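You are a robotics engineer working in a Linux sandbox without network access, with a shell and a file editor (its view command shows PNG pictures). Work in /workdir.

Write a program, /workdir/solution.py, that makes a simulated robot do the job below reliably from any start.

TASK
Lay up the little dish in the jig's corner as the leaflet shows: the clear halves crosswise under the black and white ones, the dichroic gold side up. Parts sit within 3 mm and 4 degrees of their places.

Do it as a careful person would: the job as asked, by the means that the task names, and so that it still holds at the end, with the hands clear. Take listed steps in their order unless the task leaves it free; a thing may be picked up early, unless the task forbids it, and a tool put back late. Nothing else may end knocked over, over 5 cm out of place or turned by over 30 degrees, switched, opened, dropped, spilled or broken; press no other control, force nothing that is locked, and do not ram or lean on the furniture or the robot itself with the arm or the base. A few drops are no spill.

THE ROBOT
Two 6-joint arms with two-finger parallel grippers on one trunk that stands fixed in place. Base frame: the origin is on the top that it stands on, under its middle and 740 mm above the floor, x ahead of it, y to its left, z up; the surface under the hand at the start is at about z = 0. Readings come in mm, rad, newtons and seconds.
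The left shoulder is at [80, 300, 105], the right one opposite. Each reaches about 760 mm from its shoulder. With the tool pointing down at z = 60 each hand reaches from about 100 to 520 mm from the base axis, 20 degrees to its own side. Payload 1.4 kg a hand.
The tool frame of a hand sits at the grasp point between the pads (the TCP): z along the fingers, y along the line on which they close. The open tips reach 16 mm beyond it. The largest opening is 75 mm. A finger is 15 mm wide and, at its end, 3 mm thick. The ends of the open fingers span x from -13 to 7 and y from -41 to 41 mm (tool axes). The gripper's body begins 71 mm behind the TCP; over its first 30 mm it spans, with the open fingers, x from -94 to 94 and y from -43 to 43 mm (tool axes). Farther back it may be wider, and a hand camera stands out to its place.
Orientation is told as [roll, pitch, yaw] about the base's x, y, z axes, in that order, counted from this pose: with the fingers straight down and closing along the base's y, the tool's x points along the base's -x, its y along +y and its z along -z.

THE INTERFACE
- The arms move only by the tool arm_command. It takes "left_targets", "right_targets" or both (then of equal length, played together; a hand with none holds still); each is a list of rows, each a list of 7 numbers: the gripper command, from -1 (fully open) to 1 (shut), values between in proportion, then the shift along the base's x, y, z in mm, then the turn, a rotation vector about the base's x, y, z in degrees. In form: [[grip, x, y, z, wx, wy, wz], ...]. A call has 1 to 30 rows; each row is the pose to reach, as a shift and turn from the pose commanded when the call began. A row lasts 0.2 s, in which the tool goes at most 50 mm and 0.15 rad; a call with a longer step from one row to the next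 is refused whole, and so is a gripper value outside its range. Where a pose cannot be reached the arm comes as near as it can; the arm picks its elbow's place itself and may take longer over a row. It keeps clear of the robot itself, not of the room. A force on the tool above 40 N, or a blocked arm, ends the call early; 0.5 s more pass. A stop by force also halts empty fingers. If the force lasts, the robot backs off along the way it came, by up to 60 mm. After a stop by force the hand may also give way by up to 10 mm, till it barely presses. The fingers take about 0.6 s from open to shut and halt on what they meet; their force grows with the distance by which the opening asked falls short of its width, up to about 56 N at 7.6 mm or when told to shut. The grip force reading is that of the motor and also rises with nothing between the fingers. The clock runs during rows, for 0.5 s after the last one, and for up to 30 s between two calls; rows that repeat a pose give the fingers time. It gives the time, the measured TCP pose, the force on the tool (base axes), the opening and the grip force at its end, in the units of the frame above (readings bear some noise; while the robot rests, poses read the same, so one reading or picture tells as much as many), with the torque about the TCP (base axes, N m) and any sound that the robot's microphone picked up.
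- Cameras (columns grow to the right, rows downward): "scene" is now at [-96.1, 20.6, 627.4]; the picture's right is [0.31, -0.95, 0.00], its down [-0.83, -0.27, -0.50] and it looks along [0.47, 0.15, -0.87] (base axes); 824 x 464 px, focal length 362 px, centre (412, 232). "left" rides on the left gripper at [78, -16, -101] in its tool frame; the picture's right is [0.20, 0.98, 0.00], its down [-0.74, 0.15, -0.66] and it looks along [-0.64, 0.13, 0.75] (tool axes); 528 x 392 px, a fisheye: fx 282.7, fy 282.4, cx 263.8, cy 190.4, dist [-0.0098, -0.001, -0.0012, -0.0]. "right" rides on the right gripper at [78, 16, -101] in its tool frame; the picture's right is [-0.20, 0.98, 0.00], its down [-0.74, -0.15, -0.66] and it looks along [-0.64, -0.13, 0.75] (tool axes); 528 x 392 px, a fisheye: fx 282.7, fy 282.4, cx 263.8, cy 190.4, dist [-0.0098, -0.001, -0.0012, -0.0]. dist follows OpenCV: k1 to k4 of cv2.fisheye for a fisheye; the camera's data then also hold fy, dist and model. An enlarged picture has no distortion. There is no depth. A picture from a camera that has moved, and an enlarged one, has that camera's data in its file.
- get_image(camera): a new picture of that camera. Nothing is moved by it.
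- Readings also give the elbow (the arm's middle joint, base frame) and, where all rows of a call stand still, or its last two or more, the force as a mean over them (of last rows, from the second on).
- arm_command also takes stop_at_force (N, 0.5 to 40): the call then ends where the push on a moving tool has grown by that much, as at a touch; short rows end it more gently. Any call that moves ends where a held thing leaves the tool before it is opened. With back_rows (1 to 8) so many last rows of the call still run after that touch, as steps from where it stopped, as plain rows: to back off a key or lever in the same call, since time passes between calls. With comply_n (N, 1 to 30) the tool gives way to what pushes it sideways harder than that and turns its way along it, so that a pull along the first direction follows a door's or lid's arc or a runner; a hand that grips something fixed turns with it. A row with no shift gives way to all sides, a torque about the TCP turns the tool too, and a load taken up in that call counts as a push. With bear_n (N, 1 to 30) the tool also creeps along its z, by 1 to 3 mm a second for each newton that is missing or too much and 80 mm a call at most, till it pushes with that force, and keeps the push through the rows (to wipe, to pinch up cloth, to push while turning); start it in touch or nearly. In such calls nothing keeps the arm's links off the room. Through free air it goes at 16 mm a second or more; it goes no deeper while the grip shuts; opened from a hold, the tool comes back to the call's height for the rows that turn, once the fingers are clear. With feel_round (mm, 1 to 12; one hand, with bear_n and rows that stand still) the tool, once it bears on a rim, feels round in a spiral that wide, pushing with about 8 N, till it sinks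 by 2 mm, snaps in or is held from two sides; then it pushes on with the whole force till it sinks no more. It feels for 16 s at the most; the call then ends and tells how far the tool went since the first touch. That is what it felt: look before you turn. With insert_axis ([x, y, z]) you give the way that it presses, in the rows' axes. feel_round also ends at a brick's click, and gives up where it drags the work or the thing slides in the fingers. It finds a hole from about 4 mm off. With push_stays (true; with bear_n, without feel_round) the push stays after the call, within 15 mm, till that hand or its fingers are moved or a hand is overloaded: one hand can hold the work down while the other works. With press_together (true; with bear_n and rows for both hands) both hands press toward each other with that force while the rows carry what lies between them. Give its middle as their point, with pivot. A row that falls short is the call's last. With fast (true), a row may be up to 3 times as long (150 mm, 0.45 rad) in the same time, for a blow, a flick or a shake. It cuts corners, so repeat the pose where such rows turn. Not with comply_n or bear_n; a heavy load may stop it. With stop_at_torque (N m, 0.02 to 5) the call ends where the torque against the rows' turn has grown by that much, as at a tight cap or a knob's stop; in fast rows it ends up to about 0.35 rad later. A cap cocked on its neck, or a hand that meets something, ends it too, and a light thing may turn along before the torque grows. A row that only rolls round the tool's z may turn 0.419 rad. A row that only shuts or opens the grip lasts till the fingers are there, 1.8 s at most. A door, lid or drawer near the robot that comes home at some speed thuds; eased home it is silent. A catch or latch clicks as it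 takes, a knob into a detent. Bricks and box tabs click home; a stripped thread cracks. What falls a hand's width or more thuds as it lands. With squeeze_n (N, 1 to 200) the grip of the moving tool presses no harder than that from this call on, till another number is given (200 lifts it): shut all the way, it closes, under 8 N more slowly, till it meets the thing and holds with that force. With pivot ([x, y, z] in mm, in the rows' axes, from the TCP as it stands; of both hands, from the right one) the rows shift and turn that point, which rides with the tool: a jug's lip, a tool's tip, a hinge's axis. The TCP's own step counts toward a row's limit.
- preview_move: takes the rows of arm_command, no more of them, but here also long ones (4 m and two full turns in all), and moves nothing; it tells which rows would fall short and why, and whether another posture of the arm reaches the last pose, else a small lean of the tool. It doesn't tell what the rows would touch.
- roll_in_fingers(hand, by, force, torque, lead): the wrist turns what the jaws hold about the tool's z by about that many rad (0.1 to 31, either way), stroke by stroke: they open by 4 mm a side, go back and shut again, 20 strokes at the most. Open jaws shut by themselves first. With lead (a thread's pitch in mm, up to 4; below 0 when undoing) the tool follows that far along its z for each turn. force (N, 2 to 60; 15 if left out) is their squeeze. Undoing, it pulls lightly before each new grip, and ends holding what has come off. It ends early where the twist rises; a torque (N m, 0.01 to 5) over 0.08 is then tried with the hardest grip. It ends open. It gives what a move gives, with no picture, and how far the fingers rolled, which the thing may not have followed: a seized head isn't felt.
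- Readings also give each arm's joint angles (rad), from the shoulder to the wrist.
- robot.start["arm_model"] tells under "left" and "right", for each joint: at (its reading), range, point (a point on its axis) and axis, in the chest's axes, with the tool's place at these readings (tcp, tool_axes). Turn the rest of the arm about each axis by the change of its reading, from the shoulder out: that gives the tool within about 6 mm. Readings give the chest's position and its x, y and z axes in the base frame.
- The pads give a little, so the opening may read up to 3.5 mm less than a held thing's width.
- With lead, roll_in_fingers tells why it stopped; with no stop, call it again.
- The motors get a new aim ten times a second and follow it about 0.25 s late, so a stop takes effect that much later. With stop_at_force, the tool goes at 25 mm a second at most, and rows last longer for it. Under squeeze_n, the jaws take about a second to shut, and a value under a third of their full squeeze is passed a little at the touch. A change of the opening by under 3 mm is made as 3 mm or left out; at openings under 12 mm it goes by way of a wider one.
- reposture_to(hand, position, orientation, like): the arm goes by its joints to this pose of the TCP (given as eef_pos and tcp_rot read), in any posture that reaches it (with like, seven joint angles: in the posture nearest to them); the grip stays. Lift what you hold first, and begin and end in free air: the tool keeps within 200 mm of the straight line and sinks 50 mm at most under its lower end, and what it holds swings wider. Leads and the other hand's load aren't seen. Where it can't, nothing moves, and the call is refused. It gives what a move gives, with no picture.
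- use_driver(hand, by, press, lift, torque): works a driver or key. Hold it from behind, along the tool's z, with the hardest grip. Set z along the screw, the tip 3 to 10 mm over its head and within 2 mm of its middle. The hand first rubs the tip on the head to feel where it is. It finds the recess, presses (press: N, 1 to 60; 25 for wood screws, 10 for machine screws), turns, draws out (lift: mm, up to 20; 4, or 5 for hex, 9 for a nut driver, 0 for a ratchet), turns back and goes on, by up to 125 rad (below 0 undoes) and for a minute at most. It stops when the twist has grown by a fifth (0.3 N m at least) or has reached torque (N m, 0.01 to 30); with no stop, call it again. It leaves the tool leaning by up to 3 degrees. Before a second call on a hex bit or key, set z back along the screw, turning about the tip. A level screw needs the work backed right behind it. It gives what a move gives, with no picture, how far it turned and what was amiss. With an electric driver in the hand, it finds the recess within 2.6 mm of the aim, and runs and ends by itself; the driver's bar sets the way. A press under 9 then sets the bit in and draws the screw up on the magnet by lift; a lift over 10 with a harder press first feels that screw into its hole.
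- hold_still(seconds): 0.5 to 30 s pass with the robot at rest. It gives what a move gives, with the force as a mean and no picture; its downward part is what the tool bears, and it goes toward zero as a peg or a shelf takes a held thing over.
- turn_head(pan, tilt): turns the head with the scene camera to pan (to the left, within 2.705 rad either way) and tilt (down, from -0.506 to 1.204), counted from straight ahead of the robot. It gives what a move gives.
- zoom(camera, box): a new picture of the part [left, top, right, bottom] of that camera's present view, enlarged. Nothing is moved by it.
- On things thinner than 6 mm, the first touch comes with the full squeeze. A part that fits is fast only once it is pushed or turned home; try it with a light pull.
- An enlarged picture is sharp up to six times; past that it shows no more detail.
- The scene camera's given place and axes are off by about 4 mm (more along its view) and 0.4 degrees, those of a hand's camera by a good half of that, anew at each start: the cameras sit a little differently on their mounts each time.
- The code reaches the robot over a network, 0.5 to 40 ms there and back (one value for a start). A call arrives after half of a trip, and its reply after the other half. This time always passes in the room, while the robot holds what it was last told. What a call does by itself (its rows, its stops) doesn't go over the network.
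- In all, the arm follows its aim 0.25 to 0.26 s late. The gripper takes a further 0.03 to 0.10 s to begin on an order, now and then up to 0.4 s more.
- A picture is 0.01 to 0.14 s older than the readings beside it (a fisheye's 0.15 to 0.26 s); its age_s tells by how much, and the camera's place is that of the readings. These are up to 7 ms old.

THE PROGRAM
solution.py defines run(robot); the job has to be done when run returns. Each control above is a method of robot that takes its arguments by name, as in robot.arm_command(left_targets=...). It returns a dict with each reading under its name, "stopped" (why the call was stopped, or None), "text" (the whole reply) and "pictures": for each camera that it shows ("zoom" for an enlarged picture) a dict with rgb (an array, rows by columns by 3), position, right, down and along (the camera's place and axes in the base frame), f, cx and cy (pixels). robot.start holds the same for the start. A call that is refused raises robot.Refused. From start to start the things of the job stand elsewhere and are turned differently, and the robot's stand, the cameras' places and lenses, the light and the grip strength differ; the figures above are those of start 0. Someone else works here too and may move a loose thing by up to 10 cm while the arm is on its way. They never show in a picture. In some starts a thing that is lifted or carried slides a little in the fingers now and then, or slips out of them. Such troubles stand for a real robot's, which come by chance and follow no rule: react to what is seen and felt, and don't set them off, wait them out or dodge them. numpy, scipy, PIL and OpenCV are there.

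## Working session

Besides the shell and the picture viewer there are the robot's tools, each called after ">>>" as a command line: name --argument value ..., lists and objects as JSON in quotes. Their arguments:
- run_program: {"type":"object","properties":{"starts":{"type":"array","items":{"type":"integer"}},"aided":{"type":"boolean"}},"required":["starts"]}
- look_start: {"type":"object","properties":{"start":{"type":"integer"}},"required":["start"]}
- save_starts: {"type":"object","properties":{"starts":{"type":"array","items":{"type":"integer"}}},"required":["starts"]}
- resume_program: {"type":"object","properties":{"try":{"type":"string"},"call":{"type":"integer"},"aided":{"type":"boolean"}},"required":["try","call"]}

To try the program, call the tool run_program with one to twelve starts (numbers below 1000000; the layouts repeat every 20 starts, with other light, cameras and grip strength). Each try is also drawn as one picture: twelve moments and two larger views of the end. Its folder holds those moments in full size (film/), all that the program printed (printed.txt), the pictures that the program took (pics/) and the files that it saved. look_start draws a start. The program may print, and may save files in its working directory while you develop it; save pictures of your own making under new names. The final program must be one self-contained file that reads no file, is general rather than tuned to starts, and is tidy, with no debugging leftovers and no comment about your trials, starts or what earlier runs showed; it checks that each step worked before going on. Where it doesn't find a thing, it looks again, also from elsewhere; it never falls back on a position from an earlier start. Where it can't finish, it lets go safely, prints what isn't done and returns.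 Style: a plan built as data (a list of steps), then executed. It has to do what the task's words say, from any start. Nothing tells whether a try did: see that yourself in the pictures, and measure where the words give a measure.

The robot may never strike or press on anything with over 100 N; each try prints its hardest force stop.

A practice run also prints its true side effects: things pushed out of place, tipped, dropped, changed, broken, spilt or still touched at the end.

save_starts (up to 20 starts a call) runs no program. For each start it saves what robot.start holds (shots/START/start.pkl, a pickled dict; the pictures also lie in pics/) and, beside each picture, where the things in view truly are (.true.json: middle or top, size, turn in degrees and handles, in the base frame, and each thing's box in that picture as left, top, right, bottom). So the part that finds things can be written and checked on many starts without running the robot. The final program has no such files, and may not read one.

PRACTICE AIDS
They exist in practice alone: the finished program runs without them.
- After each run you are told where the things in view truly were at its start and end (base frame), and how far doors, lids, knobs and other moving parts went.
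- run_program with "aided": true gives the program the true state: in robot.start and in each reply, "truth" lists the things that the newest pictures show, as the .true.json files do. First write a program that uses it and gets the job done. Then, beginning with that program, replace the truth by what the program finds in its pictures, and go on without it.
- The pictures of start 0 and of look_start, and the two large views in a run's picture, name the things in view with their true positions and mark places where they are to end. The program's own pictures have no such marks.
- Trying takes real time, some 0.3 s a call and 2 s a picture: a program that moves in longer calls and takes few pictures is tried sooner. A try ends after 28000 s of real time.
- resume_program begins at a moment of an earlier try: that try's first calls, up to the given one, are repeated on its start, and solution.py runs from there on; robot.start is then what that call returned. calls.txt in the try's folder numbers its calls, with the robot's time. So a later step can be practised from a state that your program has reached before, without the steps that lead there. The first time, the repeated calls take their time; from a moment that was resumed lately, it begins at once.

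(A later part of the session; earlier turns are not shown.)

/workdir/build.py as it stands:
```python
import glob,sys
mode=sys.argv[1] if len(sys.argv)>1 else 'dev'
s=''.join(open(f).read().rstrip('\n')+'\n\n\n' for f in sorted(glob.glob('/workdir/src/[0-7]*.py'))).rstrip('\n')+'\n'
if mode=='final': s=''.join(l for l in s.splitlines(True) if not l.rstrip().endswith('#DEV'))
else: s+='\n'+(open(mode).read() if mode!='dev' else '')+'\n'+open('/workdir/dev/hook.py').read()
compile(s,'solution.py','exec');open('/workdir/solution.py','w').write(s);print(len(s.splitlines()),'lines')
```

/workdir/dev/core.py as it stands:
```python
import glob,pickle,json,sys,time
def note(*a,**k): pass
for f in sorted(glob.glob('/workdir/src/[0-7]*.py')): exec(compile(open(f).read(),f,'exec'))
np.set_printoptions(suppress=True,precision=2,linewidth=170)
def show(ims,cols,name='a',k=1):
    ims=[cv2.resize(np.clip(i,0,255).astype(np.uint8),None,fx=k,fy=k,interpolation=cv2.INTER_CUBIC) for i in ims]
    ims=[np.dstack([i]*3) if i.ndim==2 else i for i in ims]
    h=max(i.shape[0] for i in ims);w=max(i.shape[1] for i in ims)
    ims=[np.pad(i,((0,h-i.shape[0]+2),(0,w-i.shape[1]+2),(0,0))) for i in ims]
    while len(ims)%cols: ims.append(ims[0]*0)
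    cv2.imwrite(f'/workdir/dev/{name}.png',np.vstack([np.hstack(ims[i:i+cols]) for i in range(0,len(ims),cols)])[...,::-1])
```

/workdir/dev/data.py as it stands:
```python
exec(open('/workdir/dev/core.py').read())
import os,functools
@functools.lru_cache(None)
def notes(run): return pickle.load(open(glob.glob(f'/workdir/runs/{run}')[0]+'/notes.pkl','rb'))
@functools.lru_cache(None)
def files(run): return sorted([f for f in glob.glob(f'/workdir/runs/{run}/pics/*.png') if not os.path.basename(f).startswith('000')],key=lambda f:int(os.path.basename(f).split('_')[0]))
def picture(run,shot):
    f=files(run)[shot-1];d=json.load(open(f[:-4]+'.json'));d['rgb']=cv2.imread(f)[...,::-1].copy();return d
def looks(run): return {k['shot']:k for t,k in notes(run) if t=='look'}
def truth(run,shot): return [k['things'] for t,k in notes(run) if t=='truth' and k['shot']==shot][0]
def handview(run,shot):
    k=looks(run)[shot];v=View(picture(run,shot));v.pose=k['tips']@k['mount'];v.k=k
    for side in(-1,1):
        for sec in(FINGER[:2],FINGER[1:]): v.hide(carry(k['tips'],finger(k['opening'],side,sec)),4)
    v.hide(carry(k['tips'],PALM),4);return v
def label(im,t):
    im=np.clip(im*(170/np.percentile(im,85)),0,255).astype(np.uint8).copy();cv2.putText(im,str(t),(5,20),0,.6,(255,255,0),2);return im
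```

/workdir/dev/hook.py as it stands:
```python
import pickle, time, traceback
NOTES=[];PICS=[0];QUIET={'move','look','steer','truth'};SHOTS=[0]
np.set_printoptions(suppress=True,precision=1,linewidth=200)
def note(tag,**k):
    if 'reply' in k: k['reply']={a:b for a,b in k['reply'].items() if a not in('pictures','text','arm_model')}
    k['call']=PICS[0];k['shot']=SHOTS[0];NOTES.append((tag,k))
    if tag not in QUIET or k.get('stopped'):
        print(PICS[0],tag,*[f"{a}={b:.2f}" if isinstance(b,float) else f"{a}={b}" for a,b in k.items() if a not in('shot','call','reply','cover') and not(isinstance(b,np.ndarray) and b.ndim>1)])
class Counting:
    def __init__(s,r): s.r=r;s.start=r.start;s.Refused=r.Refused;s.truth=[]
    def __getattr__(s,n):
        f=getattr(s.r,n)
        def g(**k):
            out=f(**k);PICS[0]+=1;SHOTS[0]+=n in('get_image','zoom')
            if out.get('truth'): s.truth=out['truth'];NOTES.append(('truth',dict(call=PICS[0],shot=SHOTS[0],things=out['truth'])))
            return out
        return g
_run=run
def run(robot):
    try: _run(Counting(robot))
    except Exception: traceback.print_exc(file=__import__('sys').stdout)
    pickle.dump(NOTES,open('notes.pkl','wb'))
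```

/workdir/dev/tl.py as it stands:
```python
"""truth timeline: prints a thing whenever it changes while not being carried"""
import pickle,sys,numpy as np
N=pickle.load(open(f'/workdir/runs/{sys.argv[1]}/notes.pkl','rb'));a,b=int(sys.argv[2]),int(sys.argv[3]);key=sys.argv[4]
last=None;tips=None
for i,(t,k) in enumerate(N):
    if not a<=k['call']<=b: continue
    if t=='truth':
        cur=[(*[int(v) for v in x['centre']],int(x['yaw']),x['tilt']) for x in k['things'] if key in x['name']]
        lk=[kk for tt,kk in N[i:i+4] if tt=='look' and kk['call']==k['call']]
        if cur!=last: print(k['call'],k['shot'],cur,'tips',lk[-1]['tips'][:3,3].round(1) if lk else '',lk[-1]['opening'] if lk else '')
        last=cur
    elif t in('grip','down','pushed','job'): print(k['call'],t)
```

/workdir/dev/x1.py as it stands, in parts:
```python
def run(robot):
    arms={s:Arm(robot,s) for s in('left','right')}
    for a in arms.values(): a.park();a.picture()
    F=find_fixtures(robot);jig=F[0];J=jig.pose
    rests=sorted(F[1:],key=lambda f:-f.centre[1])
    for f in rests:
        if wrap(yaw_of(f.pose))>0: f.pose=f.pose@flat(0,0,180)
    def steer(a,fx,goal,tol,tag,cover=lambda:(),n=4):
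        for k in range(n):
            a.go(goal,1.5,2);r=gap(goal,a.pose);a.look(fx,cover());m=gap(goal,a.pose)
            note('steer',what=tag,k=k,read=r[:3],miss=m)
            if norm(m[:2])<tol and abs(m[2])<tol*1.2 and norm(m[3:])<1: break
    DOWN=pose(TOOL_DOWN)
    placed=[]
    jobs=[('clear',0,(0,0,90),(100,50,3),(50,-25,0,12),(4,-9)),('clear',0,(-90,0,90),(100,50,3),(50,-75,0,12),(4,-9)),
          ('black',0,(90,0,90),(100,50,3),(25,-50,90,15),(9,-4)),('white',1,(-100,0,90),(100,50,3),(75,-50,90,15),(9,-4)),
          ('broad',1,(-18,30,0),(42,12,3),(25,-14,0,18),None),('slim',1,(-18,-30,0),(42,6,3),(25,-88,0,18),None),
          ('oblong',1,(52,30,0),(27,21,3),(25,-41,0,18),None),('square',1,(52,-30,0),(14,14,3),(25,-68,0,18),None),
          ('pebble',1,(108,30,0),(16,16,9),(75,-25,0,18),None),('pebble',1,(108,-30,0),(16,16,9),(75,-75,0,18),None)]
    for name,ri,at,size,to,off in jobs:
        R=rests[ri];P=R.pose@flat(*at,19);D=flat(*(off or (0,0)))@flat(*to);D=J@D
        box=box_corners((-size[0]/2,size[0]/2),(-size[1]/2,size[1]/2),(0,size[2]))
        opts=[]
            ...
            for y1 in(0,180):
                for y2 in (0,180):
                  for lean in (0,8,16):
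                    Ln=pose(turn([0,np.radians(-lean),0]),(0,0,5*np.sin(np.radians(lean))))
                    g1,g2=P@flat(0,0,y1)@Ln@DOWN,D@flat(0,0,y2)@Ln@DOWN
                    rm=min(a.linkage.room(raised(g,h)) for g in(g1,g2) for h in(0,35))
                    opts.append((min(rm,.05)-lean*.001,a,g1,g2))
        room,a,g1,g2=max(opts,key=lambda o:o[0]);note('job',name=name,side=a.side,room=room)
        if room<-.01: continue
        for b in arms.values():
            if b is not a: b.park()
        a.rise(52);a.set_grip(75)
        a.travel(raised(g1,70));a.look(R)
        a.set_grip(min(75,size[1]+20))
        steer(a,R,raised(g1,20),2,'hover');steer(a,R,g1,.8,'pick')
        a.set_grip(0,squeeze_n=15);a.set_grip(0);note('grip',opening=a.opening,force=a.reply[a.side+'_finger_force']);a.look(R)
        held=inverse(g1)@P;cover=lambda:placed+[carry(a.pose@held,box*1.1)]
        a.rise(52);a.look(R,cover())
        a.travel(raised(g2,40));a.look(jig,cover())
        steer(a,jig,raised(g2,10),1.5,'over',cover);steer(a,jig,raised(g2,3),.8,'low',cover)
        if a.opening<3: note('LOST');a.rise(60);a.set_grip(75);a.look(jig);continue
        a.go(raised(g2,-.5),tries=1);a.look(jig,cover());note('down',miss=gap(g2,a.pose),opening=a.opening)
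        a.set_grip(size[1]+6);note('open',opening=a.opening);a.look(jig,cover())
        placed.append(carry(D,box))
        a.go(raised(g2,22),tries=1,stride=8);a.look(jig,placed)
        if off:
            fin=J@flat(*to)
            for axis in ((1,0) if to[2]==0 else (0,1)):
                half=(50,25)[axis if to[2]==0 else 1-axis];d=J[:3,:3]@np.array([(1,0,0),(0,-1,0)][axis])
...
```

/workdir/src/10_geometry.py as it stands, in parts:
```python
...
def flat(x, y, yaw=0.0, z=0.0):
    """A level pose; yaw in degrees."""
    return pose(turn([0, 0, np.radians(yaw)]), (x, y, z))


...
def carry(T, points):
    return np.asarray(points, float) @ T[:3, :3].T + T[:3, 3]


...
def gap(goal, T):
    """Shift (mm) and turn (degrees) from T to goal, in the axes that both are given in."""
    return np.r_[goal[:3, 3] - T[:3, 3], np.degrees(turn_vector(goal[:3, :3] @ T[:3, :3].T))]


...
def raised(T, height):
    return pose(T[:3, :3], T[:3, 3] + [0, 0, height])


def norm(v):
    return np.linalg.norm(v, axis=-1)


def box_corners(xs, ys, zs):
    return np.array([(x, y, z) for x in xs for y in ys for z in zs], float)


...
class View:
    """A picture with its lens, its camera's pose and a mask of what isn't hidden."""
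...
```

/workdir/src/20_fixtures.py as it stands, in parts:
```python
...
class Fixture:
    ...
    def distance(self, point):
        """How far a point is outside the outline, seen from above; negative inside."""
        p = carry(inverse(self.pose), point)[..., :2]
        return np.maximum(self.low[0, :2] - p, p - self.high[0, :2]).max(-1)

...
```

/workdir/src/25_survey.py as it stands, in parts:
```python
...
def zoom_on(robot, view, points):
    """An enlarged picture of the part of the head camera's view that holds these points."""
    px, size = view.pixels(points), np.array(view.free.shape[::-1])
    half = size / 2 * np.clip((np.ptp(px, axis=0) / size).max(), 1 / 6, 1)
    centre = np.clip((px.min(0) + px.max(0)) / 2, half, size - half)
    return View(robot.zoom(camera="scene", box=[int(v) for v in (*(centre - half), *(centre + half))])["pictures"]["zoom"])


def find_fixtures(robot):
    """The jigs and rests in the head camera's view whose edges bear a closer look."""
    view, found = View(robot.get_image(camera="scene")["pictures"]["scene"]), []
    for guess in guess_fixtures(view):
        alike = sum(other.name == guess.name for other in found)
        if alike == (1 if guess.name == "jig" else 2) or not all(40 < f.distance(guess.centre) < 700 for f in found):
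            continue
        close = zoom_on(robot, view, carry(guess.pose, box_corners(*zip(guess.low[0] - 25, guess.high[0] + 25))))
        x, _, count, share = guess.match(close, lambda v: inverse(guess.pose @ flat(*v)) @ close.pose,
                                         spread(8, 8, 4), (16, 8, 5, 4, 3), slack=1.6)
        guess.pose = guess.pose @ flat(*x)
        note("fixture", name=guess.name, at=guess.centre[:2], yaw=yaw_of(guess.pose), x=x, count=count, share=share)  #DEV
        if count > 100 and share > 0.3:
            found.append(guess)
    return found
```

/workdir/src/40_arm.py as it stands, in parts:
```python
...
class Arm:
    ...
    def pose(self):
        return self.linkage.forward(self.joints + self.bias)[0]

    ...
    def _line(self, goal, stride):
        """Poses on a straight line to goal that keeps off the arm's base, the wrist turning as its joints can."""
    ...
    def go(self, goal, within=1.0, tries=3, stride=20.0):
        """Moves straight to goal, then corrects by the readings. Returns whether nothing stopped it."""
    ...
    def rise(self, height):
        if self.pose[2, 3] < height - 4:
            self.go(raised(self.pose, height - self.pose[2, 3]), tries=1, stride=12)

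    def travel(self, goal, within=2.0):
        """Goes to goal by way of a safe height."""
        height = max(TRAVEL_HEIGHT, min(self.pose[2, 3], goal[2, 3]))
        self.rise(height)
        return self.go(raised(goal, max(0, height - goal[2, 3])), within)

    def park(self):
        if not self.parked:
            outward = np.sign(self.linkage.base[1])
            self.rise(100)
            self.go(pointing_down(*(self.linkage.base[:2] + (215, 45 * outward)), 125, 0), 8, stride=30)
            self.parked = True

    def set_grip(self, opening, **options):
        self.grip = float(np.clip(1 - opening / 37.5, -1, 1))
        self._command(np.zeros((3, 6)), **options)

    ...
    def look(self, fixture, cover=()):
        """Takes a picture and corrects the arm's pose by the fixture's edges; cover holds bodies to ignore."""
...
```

View /workdir/dev/a.png

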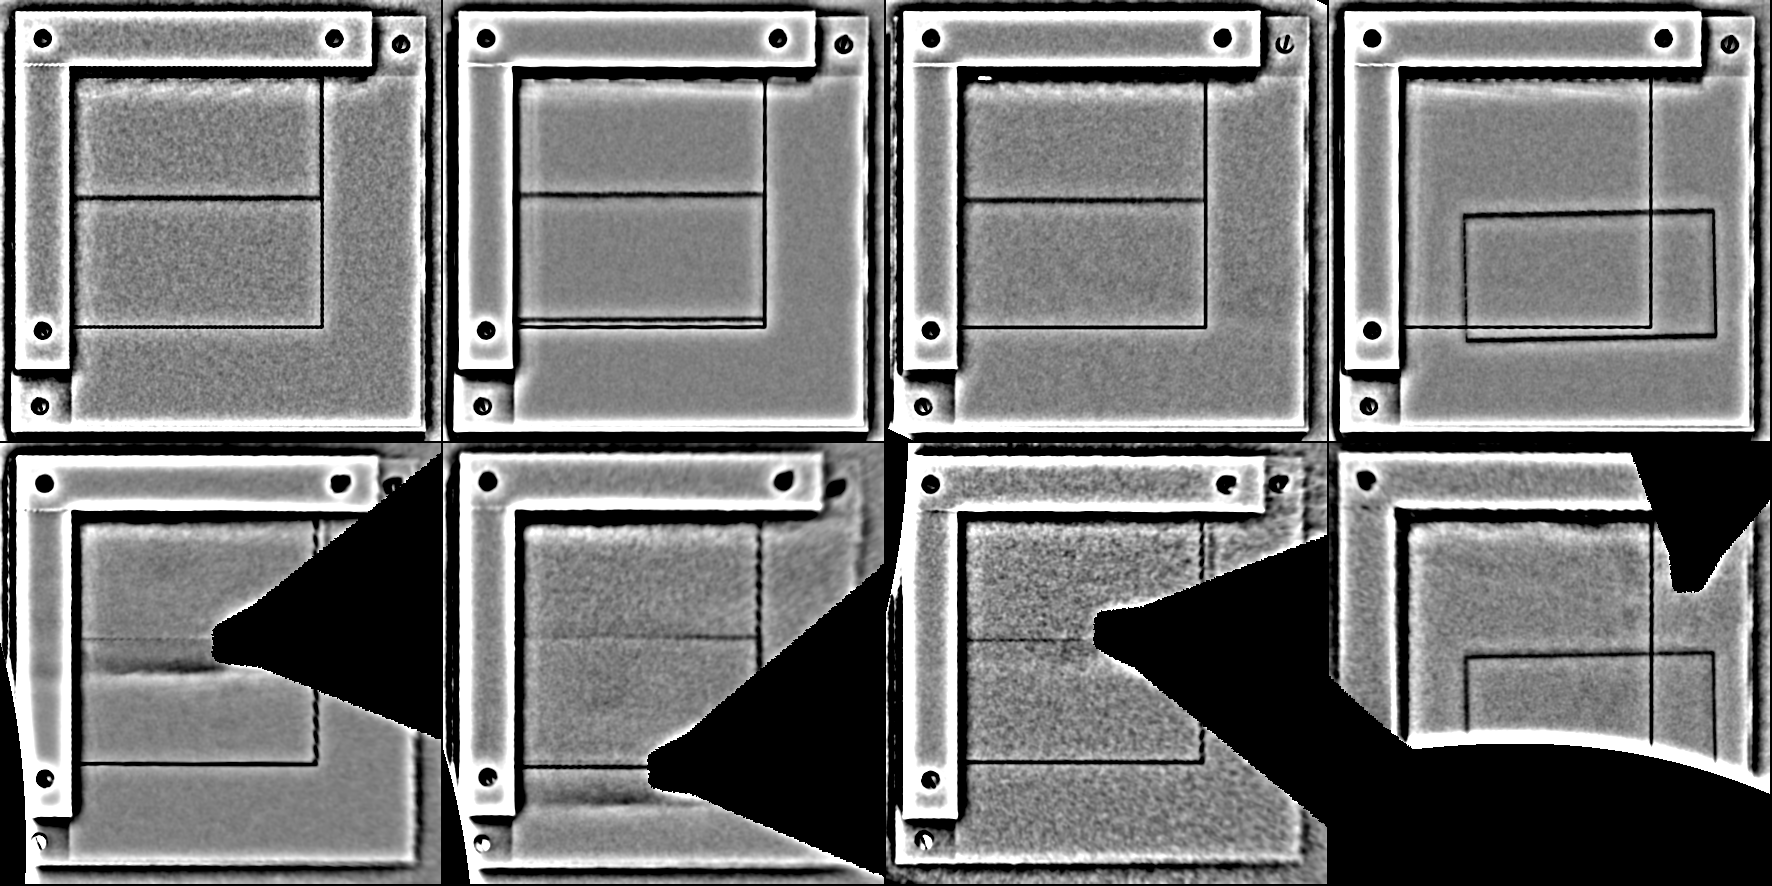

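```bash
cd /workdir && python3 - <<'E'
p='dev/hook.py';s=open(p).read()
s=s.replace("if tag not in QUIET or k.get('stopped'):\n        print(","if tag not in QUIET or k.get('stopped'):\n        LINES.append(' '.join(map(str,(").replace("b.ndim>1)])","b.ndim>1)]))))").replace("NOTES=[];","NOTES=[];LINES=[];")
s=s.replace("except Exception: traceback.print_exc(file=__import__('sys').stdout)","except Exception: print(traceback.format_exc()[-500:])")
s+="    open('notes.txt','w').write('\\n'.join(LINES)+'\\n')\n"
open(p,'w').write(s)
s=open('dev/x1.py').read()
a=s.index("        if off:\n");b=s.index("    for a in arms.values(): a.park()\n    v=View")
s=s[:a]+'''        if off:
            fin=J@flat(*to);d=fin[:3,3]-D[:3,3];d/=norm(d)
            a.set_grip(28);top=raised(g2,3)
            steer(a,jig,raised(top,3),1.2,'top',lambda:placed)
            deep=rng.choice([2.5,4,6]);over=rng.choice([3,6])
            a.go(raised(top,-deep),tries=1,stride=3);a.look(jig,placed);note('pressed',deep=deep,miss=gap(top,a.pose),F=np.array(a.reply[a.side+'_contact_force']))
            e=pose(a.pose[:3,:3],a.pose[:3,3]+fin[:3,3]-D[:3,3]+d*over)
            a.go(e,tries=1,stride=2);a.look(jig,placed);note('dragged',over=over,miss=gap(e,a.pose),F=np.array(a.reply[a.side+'_contact_force']))
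            a.go(raised(a.pose,12),tries=1,stride=3);a.rise(45);a.look(jig,placed)
            note('result',t=[(x['centre'],x['yaw']) for x in robot.truth if name in x['name']],want=fin[:3,3])
            placed[-1]=carry(fin,box)
        a.park();zoom_on(robot,v,carry(J,box_corners((-25,140),(-140,25),(12,))));note('inspect',name=name)
'''+s[b:]
s=s.replace("    placed=[]\n","    placed=[];rng=np.random.default_rng(int(abs(J[1,3])*10));drops=J[1,3]>80;v=View(robot.get_image(camera='scene')['pictures']['scene'])\n    for f in F: zoom_on(robot,v,carry(f.pose,box_corners(*zip(f.low[0]-25,f.high[0]+25))));note('first',fixture=f.pose,name=f.name)\n")
s=s.replace("        a.travel(raised(g2,40));","""        if drops:
            t=rng.uniform(.15,.95);T=a._line(raised(g2,34),5);T=T[int(t*len(T))];a.go(T);a.set_grip(75);c=a.pose[:3,3]*[1,1,0]
            a.go(raised(T,45),2);near=min(F,key=lambda f:f.distance(c))
            try: a.look(near)
            except Trouble: pass
            note('dropped',name=name,at=c);robot.zoom(camera=a.side,box=[150,20,378,248])
            a.park();zoom_on(robot,v,c+box_corners((-110,110),(-110,110),(12,)));note('dropzoom',name=name,near=near.pose,kind=near.name)
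            continue
        a.travel(raised(g2,40));""")
s=s.replace("        if room<-.01: continue\n","        if room<-.01: continue\n        if drops and rng.random()<.25 and name not in('clear','white','black'): continue\n").replace("steer(a,R,g1,.8,'pick')","steer(a,R,raised(g1,-1),.8,'pick')")
s=s.replace("if a.opening<3:","if a.opening<3 and note('LOST') is None: a.rise(60);a.set_grip(75);a.look(jig);continue\n        if 0:").replace("a.travel(raised(g2,40));a.look(jig,cover())","a.travel(raised(g2,40));a.travel(raised(g2,40));a.look(jig,cover())")
open('dev/x3.py','w').write(s)
p='src/25_survey.py';s=open(p).read()
s=s.replace("count > 100 and share > 0.3","count > 80 and share > 0.2")
open(p,'w').write(s)
E
python3 build.py dev/x3.py
```

```text
756 lines
```

>>> run_program --starts '[22,33,35,29,26,34]' --aided true

```text
start 22: the program ran to its end; ended at 489 s after 451 calls; force stops 0; side effects: none; picture: runs/011_start22/film.png
truly, at the start (base frame, mm): clear glass half middle [275.0, 374.0, 21.0], turned -62.0 degrees; clear glass half middle [318.0, 295.0, 21.0], turned -62.0 degrees; black glass half middle [360.0, 215.0, 21.0], turned -62.0 degrees; white glass half middle [225.0, -157.0, 21.0], turned -84.0 degrees; broad dichroic bar middle [263.0, -235.0, 21.0], turned -84.0 degrees; slim dichroic bar middle [204.0, -242.0, 21.0], turned -84.0 degrees; dichroic oblong middle [271.0, -305.0, 21.0], turned -84.0 degrees; little dichroic square middle [211.0, -311.0, 21.0], turned -84.0 degrees; turquoise frit pebble middle [277.0, -360.0, 23.0], turned -84.0 degrees; turquoise frit pebble middle [217.0, -367.0, 23.0], turned -84.0 degrees; ribbed sheet rest middle [318.0, 295.0, 10.0], turned -62.0 degrees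; ribbed offcut rest middle [235.0, -256.0, 10.0], turned -84.0 degrees; sealed aqua frit jar middle [630.0, -420.0, 48.0], turned -102.0 degrees; lay-up leaflet middle [561.0, 3.0, 133.0], turned -90.0 degrees; sealed ivory frit jar middle [660.0, -520.0, 48.0], turned -82.0 degrees
truly, at the end (base frame, mm): clear glass half middle [313.0, 0.0, 14.0], turned -180.0 degrees; clear glass half middle [363.0, -2.0, 14.0], turned -180.0 degrees; black glass half middle [335.0, 25.0, 17.0], turned -90.0 degrees; white glass half middle [337.0, -25.0, 17.0], turned -90.0 degrees; broad dichroic bar middle [373.0, 25.0, 20.0], turned 89.0 degrees; slim dichroic bar middle [300.0, 26.0, 20.0], turned 90.0 degrees; dichroic oblong middle [350.0, 26.0, 20.0], turned 90.0 degrees; little dichroic square middle [322.0, 27.0, 20.0], turned 90.0 degrees; turquoise frit pebble middle [364.0, -24.0, 22.0], turned 90.0 degrees; turquoise frit pebble middle [313.0, -25.0, 22.0], turned 90.0 degrees; ribbed sheet rest middle [318.0, 295.0, 10.0], turned -62.0 degrees; ribbed offcut rest middle [235.0, -256.0, 10.0], turned -84.0 degrees; sealed aqua frit jar middle [630.0, -420.0, 48.0], turned -102.0 degrees; sealed ivory frit jar middle [660.0, -520.0, 48.0], turned -82.0 degrees; lay-up leaflet middle [561.0, 3.0, 133.0], turned -90.0 degrees

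start 33: the program ran to its end; ended at 437 s after 421 calls; force stops 0; side effects: none; picture: runs/011_start33/film.png
truly, at the start (base frame, mm): clear glass half middle [223.0, 87.0, 21.0], turned -103.0 degrees; clear glass half middle [202.0, 0.0, 21.0], turned -103.0 degrees; black glass half middle [181.0, -88.0, 21.0], turned -103.0 degrees; white glass half middle [303.0, -376.0, 21.0], turned -80.0 degrees; broad dichroic bar middle [347.0, -452.0, 21.0], turned -80.0 degrees; slim dichroic bar middle [288.0, -462.0, 21.0], turned -80.0 degrees; dichroic oblong middle [359.0, -521.0, 21.0], turned -80.0 degrees; turquoise frit pebble middle [369.0, -576.0, 23.0], turned -80.0 degrees; turquoise frit pebble middle [310.0, -586.0, 23.0], turned -80.0 degrees; ribbed offcut rest middle [320.0, -475.0, 10.0], turned -80.0 degrees; ribbed sheet rest middle [202.0, 0.0, 10.0], turned -103.0 degrees; sealed aqua frit jar middle [630.0, -620.0, 48.0], turned -102.0 degrees
truly, at the end (base frame, mm): clear glass half middle [313.0, -200.0, 14.0], turned -179.0 degrees; clear glass half middle [204.0, 8.0, 21.0], turned -103.0 degrees; black glass half middle [338.0, -175.0, 16.0], turned -90.0 degrees; white glass half middle [339.0, -225.0, 16.0], turned -90.0 degrees; broad dichroic bar middle [376.0, -176.0, 17.0], turned -90.0 degrees; slim dichroic bar middle [305.0, -172.0, 21.0], turned -90.0 degrees; dichroic oblong middle [350.0, -173.0, 19.0], turned -90.0 degrees; little dichroic square middle [324.0, -176.0, 20.0], turned -90.0 degrees; turquoise frit pebble middle [369.0, -225.0, 21.0], turned -91.0 degrees; turquoise frit pebble middle [315.0, -224.0, 24.0], turned -90.0 degrees; ribbed offcut rest middle [320.0, -475.0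, 10.0], turned -80.0 degrees; lay-up leaflet middle [573.0, -312.0, 133.0], turned -100.0 degrees; ribbed sheet rest middle [202.0, 0.0, 10.0], turned -103.0 degrees

start 35: the program ran to its end; ended at 503 s after 452 calls; force stops 0; side effects: none; picture: runs/011_start35/film.png
truly, at the start (base frame, mm): clear glass half middle [299.0, 339.0, 21.0], turned -117.0 degrees; clear glass half middle [258.0, 259.0, 21.0], turned -117.0 degrees; black glass half middle [218.0, 179.0, 21.0], turned -117.0 degrees; white glass half middle [234.0, -157.0, 21.0], turned -99.0 degrees; broad dichroic bar middle [250.0, -243.0, 21.0], turned -99.0 degrees; slim dichroic bar middle [191.0, -234.0, 21.0], turned -99.0 degrees; dichroic oblong middle [239.0, -312.0, 21.0], turned -99.0 degrees; little dichroic square middle [180.0, -303.0, 21.0], turned -99.0 degrees; turquoise frit pebble middle [231.0, -368.0, 23.0], turned -99.0 degrees; ribbed sheet rest middle [258.0, 259.0, 10.0], turned -117.0 degrees; ribbed offcut rest middle [218.0, -256.0, 10.0], turned -99.0 degrees; sealed aqua frit jar middle [630.0, -420.0, 48.0], turned -102.0 degrees; lay-up leaflet middle [545.0, -4.0, 133.0], turned -85.0 degrees; sealed ivory frit jar middle [660.0, -520.0, 48.0], turned -82.0 degrees
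truly, at the end (base frame, mm): clear glass half middle [309.0, -5.0, 14.0], turned 180.0 degrees; clear glass half middle [360.0, -3.0, 14.0], turned 180.0 degrees; black glass half middle [337.0, 21.0, 17.0], turned -90.0 degrees; white glass half middle [277.0, -123.0, 18.0], turned -26.0 degrees; broad dichroic bar middle [375.0, 28.0, 20.0], turned 91.0 degrees; slim dichroic bar middle [300.0, 24.0, 20.0], turned 90.0 degrees; dichroic oblong middle [350.0, 27.0, 20.0], turned 90.0 degrees; little dichroic square middle [323.0, 25.0, 20.0], turned 87.0 degrees; turquoise frit pebble middle [364.0, -24.0, 19.0], turned 90.0 degrees; turquoise frit pebble middle [316.0, -24.0, 19.0], turned 90.0 degrees; ribbed sheet rest middle [258.0, 259.0, 10.0], turned -117.0 degrees; ribbed offcut rest middle [218.0, -256.0, 10.0], turned -99.0 degrees; sealed aqua frit jar middle [630.0, -420.0, 48.0], turned -102.0 degrees; lay-up leaflet middle [545.0, -4.0, 133.0], turned -85.0 degrees; sealed ivory frit jar middle [660.0, -520.0, 48.0], turned -82.0 degrees

start 29: the program ran to its end; ended at 326 s after 289 calls; force stops 0; side effects: none; picture: runs/011_start29/film.png
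truly, at the start (base frame, mm): clear glass half middle [248.0, 399.0, 21.0], turned -60.0 degrees; clear glass half middle [294.0, 321.0, 21.0], turned -60.0 degrees; black glass half middle [339.0, 243.0, 21.0], turned -60.0 degrees; white glass half middle [202.0, -147.0, 21.0], turned -60.0 degrees; broad dichroic bar middle [269.0, -203.0, 21.0], turned -60.0 degrees; slim dichroic bar middle [217.0, -233.0, 21.0], turned -60.0 degrees; dichroic oblong middle [303.0, -264.0, 21.0], turned -60.0 degrees; little dichroic square middle [251.0, -294.0, 21.0], turned -60.0 degrees; turquoise frit pebble middle [331.0, -313.0, 23.0], turned -60.0 degrees; turquoise frit pebble middle [279.0, -343.0, 23.0], turned -60.0 degrees; ribbed sheet rest middle [294.0, 321.0, 10.0], turned -60.0 degrees; ribbed offcut rest middle [252.0, -234.0, 10.0], turned -60.0 degrees; sealed aqua frit jar middle [630.0, -370.0, 48.0], turned -102.0 degrees; lay-up leaflet middle [602.0, -43.0, 133.0], turned -100.0 degrees; sealed ivory frit jar middle [660.0, -470.0, 48.0], turned -82.0 degrees
truly, at the end (base frame, mm): clear glass half middle [263.0, 286.0, 18.0], turned -94.0 degrees; clear glass half middle [312.0, 223.0, 24.0], turned -104.0 degrees; black glass half middle [346.0, 230.0, 21.0], turned -61.0 degrees; white glass half middle [324.0, 1.0, 14.0], turned -87.0 degrees; broad dichroic bar middle [342.0, 16.0, 17.0], turned 5.0 degrees; slim dichroic bar middle [233.0, -157.0, 14.0], turned -19.0 degrees; dichroic oblong middle [326.0, -66.0, 2.0], turned 3.0 degrees; little dichroic square middle [275.0, -177.0, 14.0], turned -10.0 degrees; turquoise frit pebble middle [360.0, -56.0, 4.0], turned 62.0 degrees; turquoise frit pebble middle [302.0, -163.0, 4.0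], turned 20.0 degrees; ribbed sheet rest middle [293.0, 322.0, 10.0], turned -60.0 degrees; ribbed offcut rest middle [252.0, -234.0, 10.0], turned -60.0 degrees; sealed aqua frit jar middle [630.0, -370.0, 48.0], turned -102.0 degrees; sealed ivory frit jar middle [660.0, -470.0, 48.0], turned -82.0 degrees; lay-up leaflet middle [602.0, -43.0, 133.0], turned -100.0 degrees

start 26: the program ran to its end; ended at 280 s after 251 calls; force stops 0; side effects: none; picture: runs/011_start26/film.png
truly, at the start (base frame, mm): clear glass half middle [237.0, 393.0, 21.0], turned -86.0 degrees; clear glass half middle [243.0, 303.0, 21.0], turned -86.0 degrees; black glass half middle [249.0, 213.0, 21.0], turned -86.0 degrees; white glass half middle [290.0, -153.0, 21.0], turned -71.0 degrees; broad dichroic bar middle [345.0, -221.0, 21.0], turned -71.0 degrees; slim dichroic bar middle [289.0, -241.0, 21.0], turned -71.0 degrees; dichroic oblong middle [368.0, -287.0, 21.0], turned -71.0 degrees; little dichroic square middle [312.0, -307.0, 21.0], turned -71.0 degrees; turquoise frit pebble middle [387.0, -340.0, 23.0], turned -71.0 degrees; turquoise frit pebble middle [330.0, -359.0, 23.0], turned -71.0 degrees; ribbed offcut rest middle [323.0, -248.0, 10.0], turned -71.0 degrees; lay-up leaflet middle [525.0, 164.0, 133.0], turned -86.0 degrees; ribbed sheet rest middle [243.0, 303.0, 10.0], turned -86.0 degrees; sealed aqua frit jar middle [580.0, -370.0, 48.0], turned -102.0 degrees; sealed ivory frit jar middle [610.0, -470.0, 48.0], turned -82.0 degrees
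truly, at the end (base frame, mm):

start 34: the program ran to its end; ended at 209 s after 186 calls; force stops 0; side effects: none; picture: runs/011_start34/film.png
truly, at the start (base frame, mm): clear glass half middle [312.0, 382.0, 21.0], turned -117.0 degrees; clear glass half middle [271.0, 302.0, 21.0], turned -117.0 degrees; black glass half middle [230.0, 222.0, 21.0], turned -117.0 degrees; white glass half middle [195.0, -191.0, 21.0], turned -62.0 degrees; broad dichroic bar middle [260.0, -249.0, 21.0], turned -62.0 degrees; slim dichroic bar middle [207.0, -278.0, 21.0], turned -62.0 degrees; dichroic oblong middle [292.0, -311.0, 21.0], turned -62.0 degrees; little dichroic square middle [239.0, -339.0, 21.0], turned -62.0 degrees; turquoise frit pebble middle [319.0, -361.0, 23.0], turned -62.0 degrees; turquoise frit pebble middle [266.0, -389.0, 23.0], turned -62.0 degrees; ribbed sheet rest middle [271.0, 302.0, 10.0], turned -117.0 degrees; ribbed offcut rest middle [242.0, -279.0, 10.0], turned -62.0 degrees; lay-up leaflet middle [521.0, 130.0, 133.0], turned -87.0 degrees; sealed aqua frit jar middle [580.0, -370.0, 48.0], turned -102.0 degrees; sealed ivory frit jar middle [610.0, -470.0, 48.0], turned -82.0 degrees
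truly, at the end (base frame, mm): clear glass half middle [301.0, 33.0, 18.0], turned 169.0 degrees; clear glass half middle [302.0, 60.0, 17.0], turned -175.0 degrees; black glass half middle [274.0, 131.0, 14.0], turned -90.0 degrees; white glass half middle [227.0, -107.0, 2.0], turned -74.0 degrees; broad dichroic bar middle [298.0, -171.0, 2.0], turned -71.0 degrees; slim dichroic bar middle [207.0, -278.0, 21.0], turned -62.0 degrees; dichroic oblong middle [292.0, -311.0, 21.0], turned -62.0 degrees; little dichroic square middle [244.0, 42.0, 14.0], turned -58.0 degrees; turquoise frit pebble middle [319.0, -361.0, 23.0], turned -62.0 degrees; turquoise frit pebble middle [270.0, -21.0, 16.0], turned 71.0 degrees; ribbed sheet rest middle [271.0, 302.0, 10.0], turned -117.0 degrees; ribbed offcut rest middle [242.0, -279.0, 10.0], turned -62.0 degrees; sealed aqua frit jar middle [580.0, -370.0, 48.0], turned -102.0 degrees; lay-up leaflet middle [521.0, 130.0, 133.0], turned -87.0 degrees; sealed ivory frit jar middle [610.0, -470.0, 48.0], turned -82.0 degrees
```

```bash
cd /workdir; grep -hE "pressed|dragged|result|stopped" runs/011_start{22,33,35}/notes.txt | cut -c1-150
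```

```text
59 pressed deep=6.00 miss=[-1.3  0.3  0.8 -0.   0.  -0.2] F=[ 3.9 -4.1  4.5]
61 dragged over=3 miss=[ 6.2  2.8 -0.2  0.2 -0.2  0.4] F=[-3.2  2.1  1.1]
64 result t=[([275.0, 374.0, 21.0], -62.0), ([359.0, -3.0, 14.0], 180.0)] want=[359.8   1.1  12. ]
108 pressed deep=4.00 miss=[ 0.1 -0.7  0.6 -0.  -0.2 -0.1] F=[-2.6  0.8  2.6]
110 dragged over=3 miss=[ 1.6  1.  -0.2  0.  -0.1 -0. ] F=[-2.5  2.   0.3]
113 result t=[([313.0, 0.0, 14.0], 180.0), ([363.0, -3.0, 14.0], 180.0)] want=[309.8   0.8  12. ]
165 pressed deep=4.00 miss=[-1.1 -0.1  0.5  0.1  0.3 -0.1] F=[-1.3  1.7  1.6]
167 dragged over=6 miss=[ 2.9  5.7 -0.3  0.7 -0.2 -0.2] F=[ 1.5 -2.1  1.9]
170 result t=[([339.0, 25.0, 17.0], -90.0)] want=[334.6  26.   15. ]
207 pressed deep=4.00 miss=[-1.  -0.6  0.3 -0.2  0.1  0. ] F=[5.3 5.5 3.7]
209 dragged over=3 miss=[ 1.2  5.1 -0.1  0.4 -0.5  0. ] F=[-2.6 -2.9  1. ]
212 result t=[([340.0, -25.0, 17.0], -90.0)] want=[334.9 -24.   15. ]
31 move side=right last=[1. 0. 0. 0. 0. 0. 0.] n=3 stopped=stopped in row 3 (right hand): the held thing left the tool; the commanded pose is now the 
33 move side=right last=[ 1.  -0.3 -0.4 30.6  0.  -0.  -0. ] n=4 stopped=stopped in row 1 (right hand): the held thing left the tool; the commanded po
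89 pressed deep=4.00 miss=[-1.8  0.5  0.4 -0.1  0.4  0.1] F=[-2.1 -0.1  2.5]
91 dragged over=3 miss=[ 6.   1.8 -0.1  0.2 -1.1 -0.1] F=[-2.1 -1.2  2.2]
94 result t=[([313.0, -200.0, 14.0], -179.0), ([204.0, 8.0, 21.0], -103.0)] want=[ 316.8 -201.5   12. ]
133 pressed deep=6.00 miss=[-2.8 -0.8  0.8 -0.2  0.7  0.1] F=[1.6 0.3 3.9]
135 dragged over=6 miss=[ 4.6  5.3 -0.   0.6 -0.7 -0.1] F=[-2.  -1.9  2.3]
138 result t=[([339.0, -175.0, 16.0], -90.0)] want=[ 341.8 -176.6   15. ]
175 pressed deep=6.00 miss=[ 0.6  0.2  0.7 -0.2  0.1 -0.1] F=[0.5 0.7 4. ]
177 dragged over=6 miss=[ 4.2  6.5 -0.1  0.5 -0.9 -0.3] F=[-1.6 -2.   3.2]
180 result t=[([338.0, -225.0, 16.0], -90.0)] want=[ 341.7 -226.6   15. ]
61 pressed deep=2.50 miss=[-0.7  0.2  0.8 -0.1  0.1  0.2] F=[ 1.4 -2.6  1.8]
63 dragged over=3 miss=[ 2.4  1.5 -0.1  0.2 -0.4 -0.1] F=[-2.3  2.6 -0.3]
66 result t=[([299.0, 339.0, 21.0], -117.0), ([358.0, -3.0, 14.0], 180.0)] want=[364.3  -1.5  12. ]
117 pressed deep=2.50 miss=[-1.4  0.9 -0.3  0.4  0.3 -0.1] F=[-0.6 -0.6  1. ]
119 dragged over=3 miss=[ 3.5  0.9  0.9 -0.2 -0.2 -0. ] F=[-1.1  1.5  0.6]
122 result t=[([309.0, -5.0, 14.0], 180.0), ([360.0, -3.0, 14.0], 180.0)] want=[314.3  -1.3  12. ]
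167 pressed deep=6.00 miss=[-0.4  0.8  0.7  0.2  0.2 -0. ] F=[0.3 0.9 2.6]
169 dragged over=3 miss=[ 3.5  7.1 -0.5  1.2 -0.3  0. ] F=[ 0.3 -2.8  2.3]
172 result t=[([340.0, 22.0, 17.0], -90.0)] want=[339.4  23.6  15. ]
204 move side=left last=[  1.   79.7  82.4   1.4  -1.5  10.4 129.8] n=21 stopped=stopped in row 14 (left hand): the held thing left the tool; the comm
```

```bash
cd /workdir; python3 dev/tl.py 011_start22 165 460 black | cut -c1-100 | grep -v -e job -e grip| tr '\n' ';'; echo; python3 dev/tl.py 011_start22 205 460 white | cut -c1-100 | grep -v -e job -e grip| tr '\n' ';'; echo;  python3 dev/tl.py 011_start33 18 34 clear | cut -c1-140; grep -h "mount\|fixture\|stopped" runs/011_start{33,26}/notes.txt | cut -c1-160; cat runs/011_start{26,34}/printed.txt; python3 - <<'E'
exec(open('/workdir/dev/data.py').read())
for t,k in notes('011_start33'):
    if t=='look' and k['call']<34: print(k['call'],k['shot'],k['step'],k['sd'],k['count'],round(k['share'],2),k['tips'][:3,3])
ims=[label(picture('011_start33',s)['rgb'],s) for s in(11,13,15)]+[cv2.imread('/workdir/runs/011_start26/film.png')[600:,:,::-1]]
show([np.hstack(ims[:3]),ims[3]],1)
E
```

```text
165 69 [(335, 16, 16, -90, 0)] tips [331.8  17.1  17.5] 29.3;166 69 [(339, 25, 16, -90, 0)] tips  ;168 70 [(339, 25, 17, -90, 0)] tips  ;197 down;198 81 [(338, 25, 17, -90, 0)] tips  ;206 84 [(338, 25, 16, -90, 0)] tips  ;210 86 [(338, 25, 17, -90, 0)] tips  ;250 down;285 114 [(338, 25, 16, -90, 0)] tips  ;286 down;287 115 [(336, 25, 16, -90, 0)] tips  ;289 116 [(336, 25, 17, -90, 0)] tips  ;318 down;362 down;363 143 [(335, 25, 16, -90, 0)] tips  ;365 144 [(335, 25, 17, -90, 0)] tips  ;399 down;400 158 [(335, 25, 16, -90, 0)] tips  ;402 159 [(335, 25, 17, -90, 0)] tips  ;442 down;443 175 [(335, 25, 16, -90, 0)] tips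  ;445 176 [(335, 25, 17, -90, 0)] tips  ;
205 84 [(336, -32, 17, -89, 0)] tips [330.9 -33.2  20.3] 29.5;206 84 [(336, -32, 16, -89, 0)] tips  ;208 85 [(340, -25, 16, -90, 0)] tips  ;210 86 [(340, -25, 17, -90, 0)] tips  ;250 down;285 114 [(340, -25, 16, -90, 0)] tips  ;286 down;289 116 [(340, -25, 17, -90, 0)] tips  ;318 down;362 down;363 143 [(340, -25, 16, -90, 0)] tips  ;365 144 [(340, -25, 17, -90, 0)] tips  ;399 down;400 158 [(340, -25, 16, -90, 0)] tips  ;402 159 [(340, -25, 17, -90, 0)] tips  ;442 down;443 175 [(337, -25, 16, -90, 0)] tips  ;445 176 [(337, -25, 17, -90, 0)] tips  ;
18 11 [(223, 87, 21, -103, 0), (202, 0, 21, -103, 0)] tips  
31 16 [(223, 87, 21, -103, 0), (204, 7, 21, -103, 0)] tips  
31 grip
33 17 [(223, 87, 21, -103, 0), (204, 8, 21, -103, 0)] tips  
3 mount side=left shift=[-0.  -1.1  1.8] share=0.93
5 mount side=right shift=[-0.6  0.7  1.8] share=0.77
7 fixture name=jig at=[ 332.8 -210.5] yaw=-90.09 x=[ 0.6 -1.1 -0.1] count=427 share=0.75
8 fixture name=rest at=[203.2   0. ] yaw=76.69 x=[-0.2  0.8  0.7] count=303 share=0.59
9 fixture name=rest at=[ 321.4 -477.5] yaw=99.94 x=[-1.3  0.8 -0.1] count=243 share=0.48
31 move side=right last=[1. 0. 0. 0. 0. 0. 0.] n=3 stopped=stopped in row 3 (right hand): the held thing left the tool; the commanded pose is now the measured o
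33 move side=right last=[ 1.  -0.3 -0.4 30.6  0.  -0.  -0. ] n=4 stopped=stopped in row 1 (right hand): the held thing left the tool; the commanded pose is now 
3 mount side=left shift=[-0.2  1.2 -1.1] share=0.86
5 mount side=right shift=[-2.  -0.4  2.4] share=0.69
7 fixture name=jig at=[279.   45.9] yaw=-90.33 x=[ 0.5 -0.6 -0.3] count=382 share=0.63
8 fixture name=rest at=[242.2 308.5] yaw=93.44 x=[-1.5 -0.1  1.4] count=223 share=0.44
9 fixture name=rest at=[ 318.9 -244.3] yaw=109.02 x=[0.  1.2 1. ] count=445 share=0.87
16 11 [ 6.19 -6.61 -4.05 -1.98  0.05 -0.63] [0.38 0.56 0.14 0.2  0.2  0.1 ] 365 0.94 [208.68  -7.35  85.76]
20 12 [ 0.02 -1.16 -0.5  -0.06  0.23  0.02] [0.12 0.37 0.11 0.15 0.12 0.06] 354 0.82 [202.36  -1.36  37.9 ]
22 13 [ 0.81 -0.61  0.75 -0.05  0.02 -0.  ] [0.1  0.31 0.1  0.13 0.1  0.06] 328 0.79 [202.98  -0.03  19.34]
25 14 [ 0.06 -0.03 -0.38 -0.03  0.02  0.03] [0.1  0.31 0.1  0.12 0.1  0.06] 307 0.75 [202.6    0.42  16.37]
27 15 [-0.56  0.41 -0.21  0.01 -0.05  0.07] [0.1  0.29 0.1  0.12 0.09 0.06] 311 0.76 [202.6    0.32  16.56]
29 16 [-0.26  0.11 -0.06 -0.    0.03  0.01] [0.1  0.28 0.1  0.11 0.09 0.06] 301 0.73 [202.59   0.27  18.3 ]
32 17 [-0.05  0.    0.02 -0.03  0.05 -0.03] [0.09 0.26 0.1  0.1  0.09 0.05] 102 0.23 [202.25   0.85  21.39]
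32 17 [-0.72 -0.48 -0.07 -0.1   0.15  0.1 ] [0.11 0.32 0.1  0.14 0.11 0.06] 315 0.72 [201.57   0.36  21.3 ]
```

View /workdir/dev/a.png

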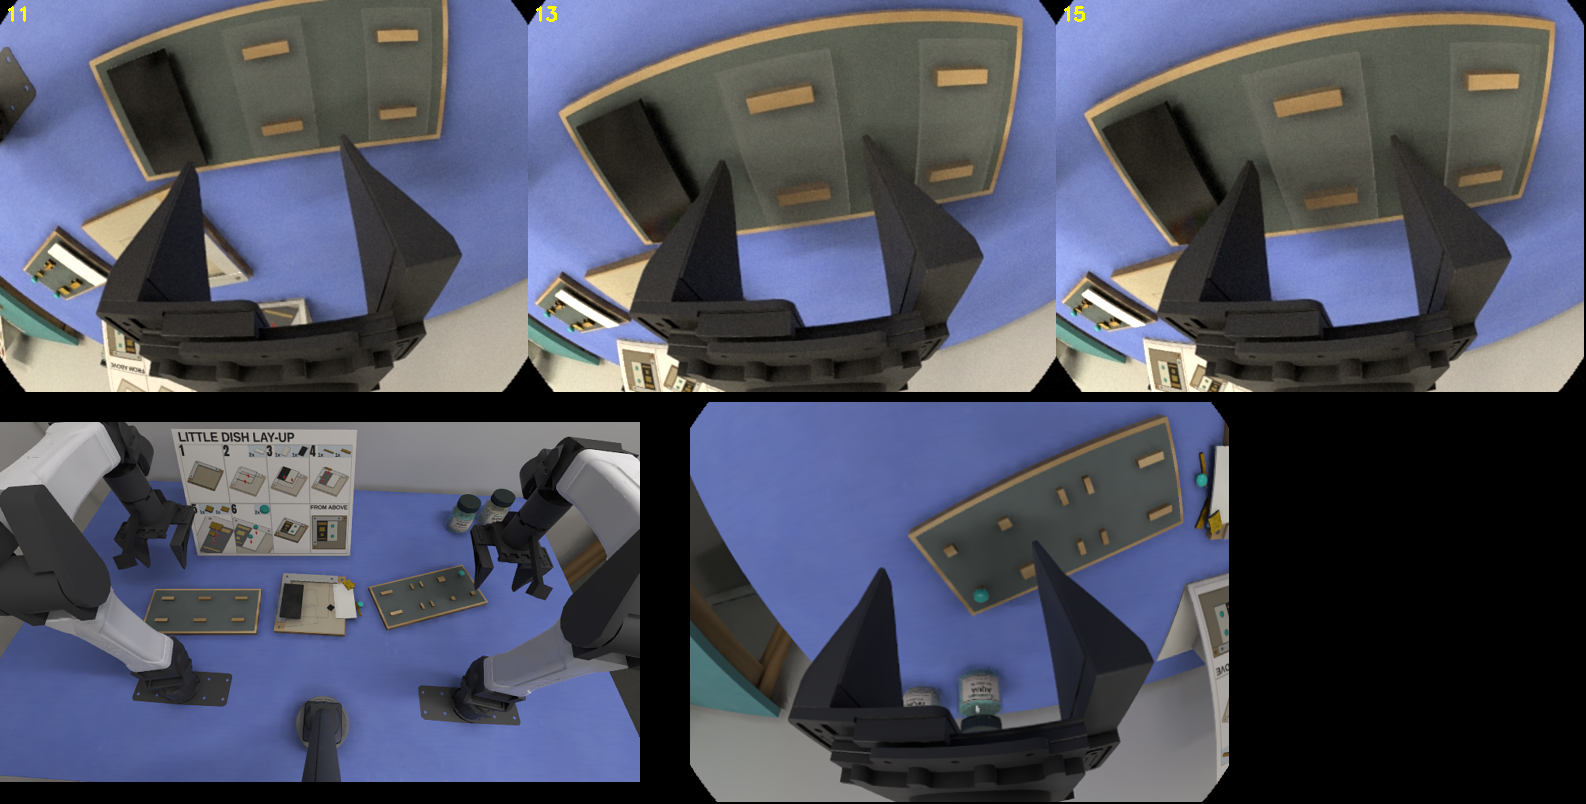

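```bash
cd /workdir; python3 - <<'E'
exec(open('/workdir/dev/data.py').read())
for t,k in notes('011_start33'):
    if t=='move' and 24<k['call']<34 or t=='move' and 56<k['call']<64 and k['last'][0]==1: r=k['reply'];print(k['call'],r['time'],r['right_eef_pos'],r['right_tcp_rot'],r['right_contact_force'],r['right_opening'],r['right_finger_force'])
print([ (x['centre'],x['tilt']) for t,k in notes('011_start33') if t=='truth' and k['call'] in(29,30,31) for x in k['things'] if 'clear' in x['name']])
ims=[label(cv2.resize(picture('011_start33',s)['rgb'][60:260,150:420],None,fx=2,fy=2,interpolation=cv2.INTER_CUBIC),s) for s in(16,17)]
for run in ('011_start29','011_start34'):
  for t,k in notes(run):
    if t=='dropzoom' and k['name'] in('clear','white'): ims.append(label(cv2.resize(picture(run,k['shot'])['rgb'],(710,400))[:,85:625],run[-2:]+' '+str(k['shot'])))
show(ims,4,k=.85)
E
```

```text
26 26.1 [197.1, 8.0, 37.3] [0.035, 0.004, -0.218] [-0.1, 0.5, -1.1] 69.9 0.0
28 27.2 [197.3, 7.8, 39.1] [0.037, 0.002, -0.218] [0.0, -0.2, -1.5] 69.9 0.0
30 29.8 [197.2, 7.8, 41.3] [0.042, 0.005, -0.222] [-2.0, -1.3, -0.2] 49.4 12.8
31 31.7 [197.0, 8.2, 42.2] [0.044, 0.005, -0.221] [0.6, -1.8, 0.2] 34.8 0.3
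33 33.8 [195.3, 7.7, 49.0] [0.038, 0.009, -0.218] [0.4, -0.4, 2.6] 0.0 13.2
58 61.5 [215.7, 95.2, 69.2] [0.03, 0.003, -0.222] [3.4, 7.0, -0.7] 49.4 14.9
60 62.6 [215.7, 95.1, 72.9] [0.03, 0.003, -0.223] [-0.8, 0.3, -0.5] 49.4 14.4
61 67.3 [307.9, -198.8, 73.9] [0.044, 0.005, -1.555] [1.6, 1.3, 0.9] 49.4 14.2
62 68.3 [307.8, -199.5, 69.2] [0.031, 0.011, -1.564] [-0.4, 1.0, -1.1] 49.4 14.0
63 69.2 [308.3, -199.3, 69.5] [0.035, 0.011, -1.564] [-0.3, 0.9, -1.2] 49.4 13.8
[([223.0, 87.0, 21.0], 0), ([202.0, 0.0, 21.0], 0), ([223.0, 87.0, 21.0], 0), ([202.0, 0.0, 21.0], 0), ([223.0, 87.0, 21.0], 0), ([204.0, 7.0, 21.0], 0)]
```

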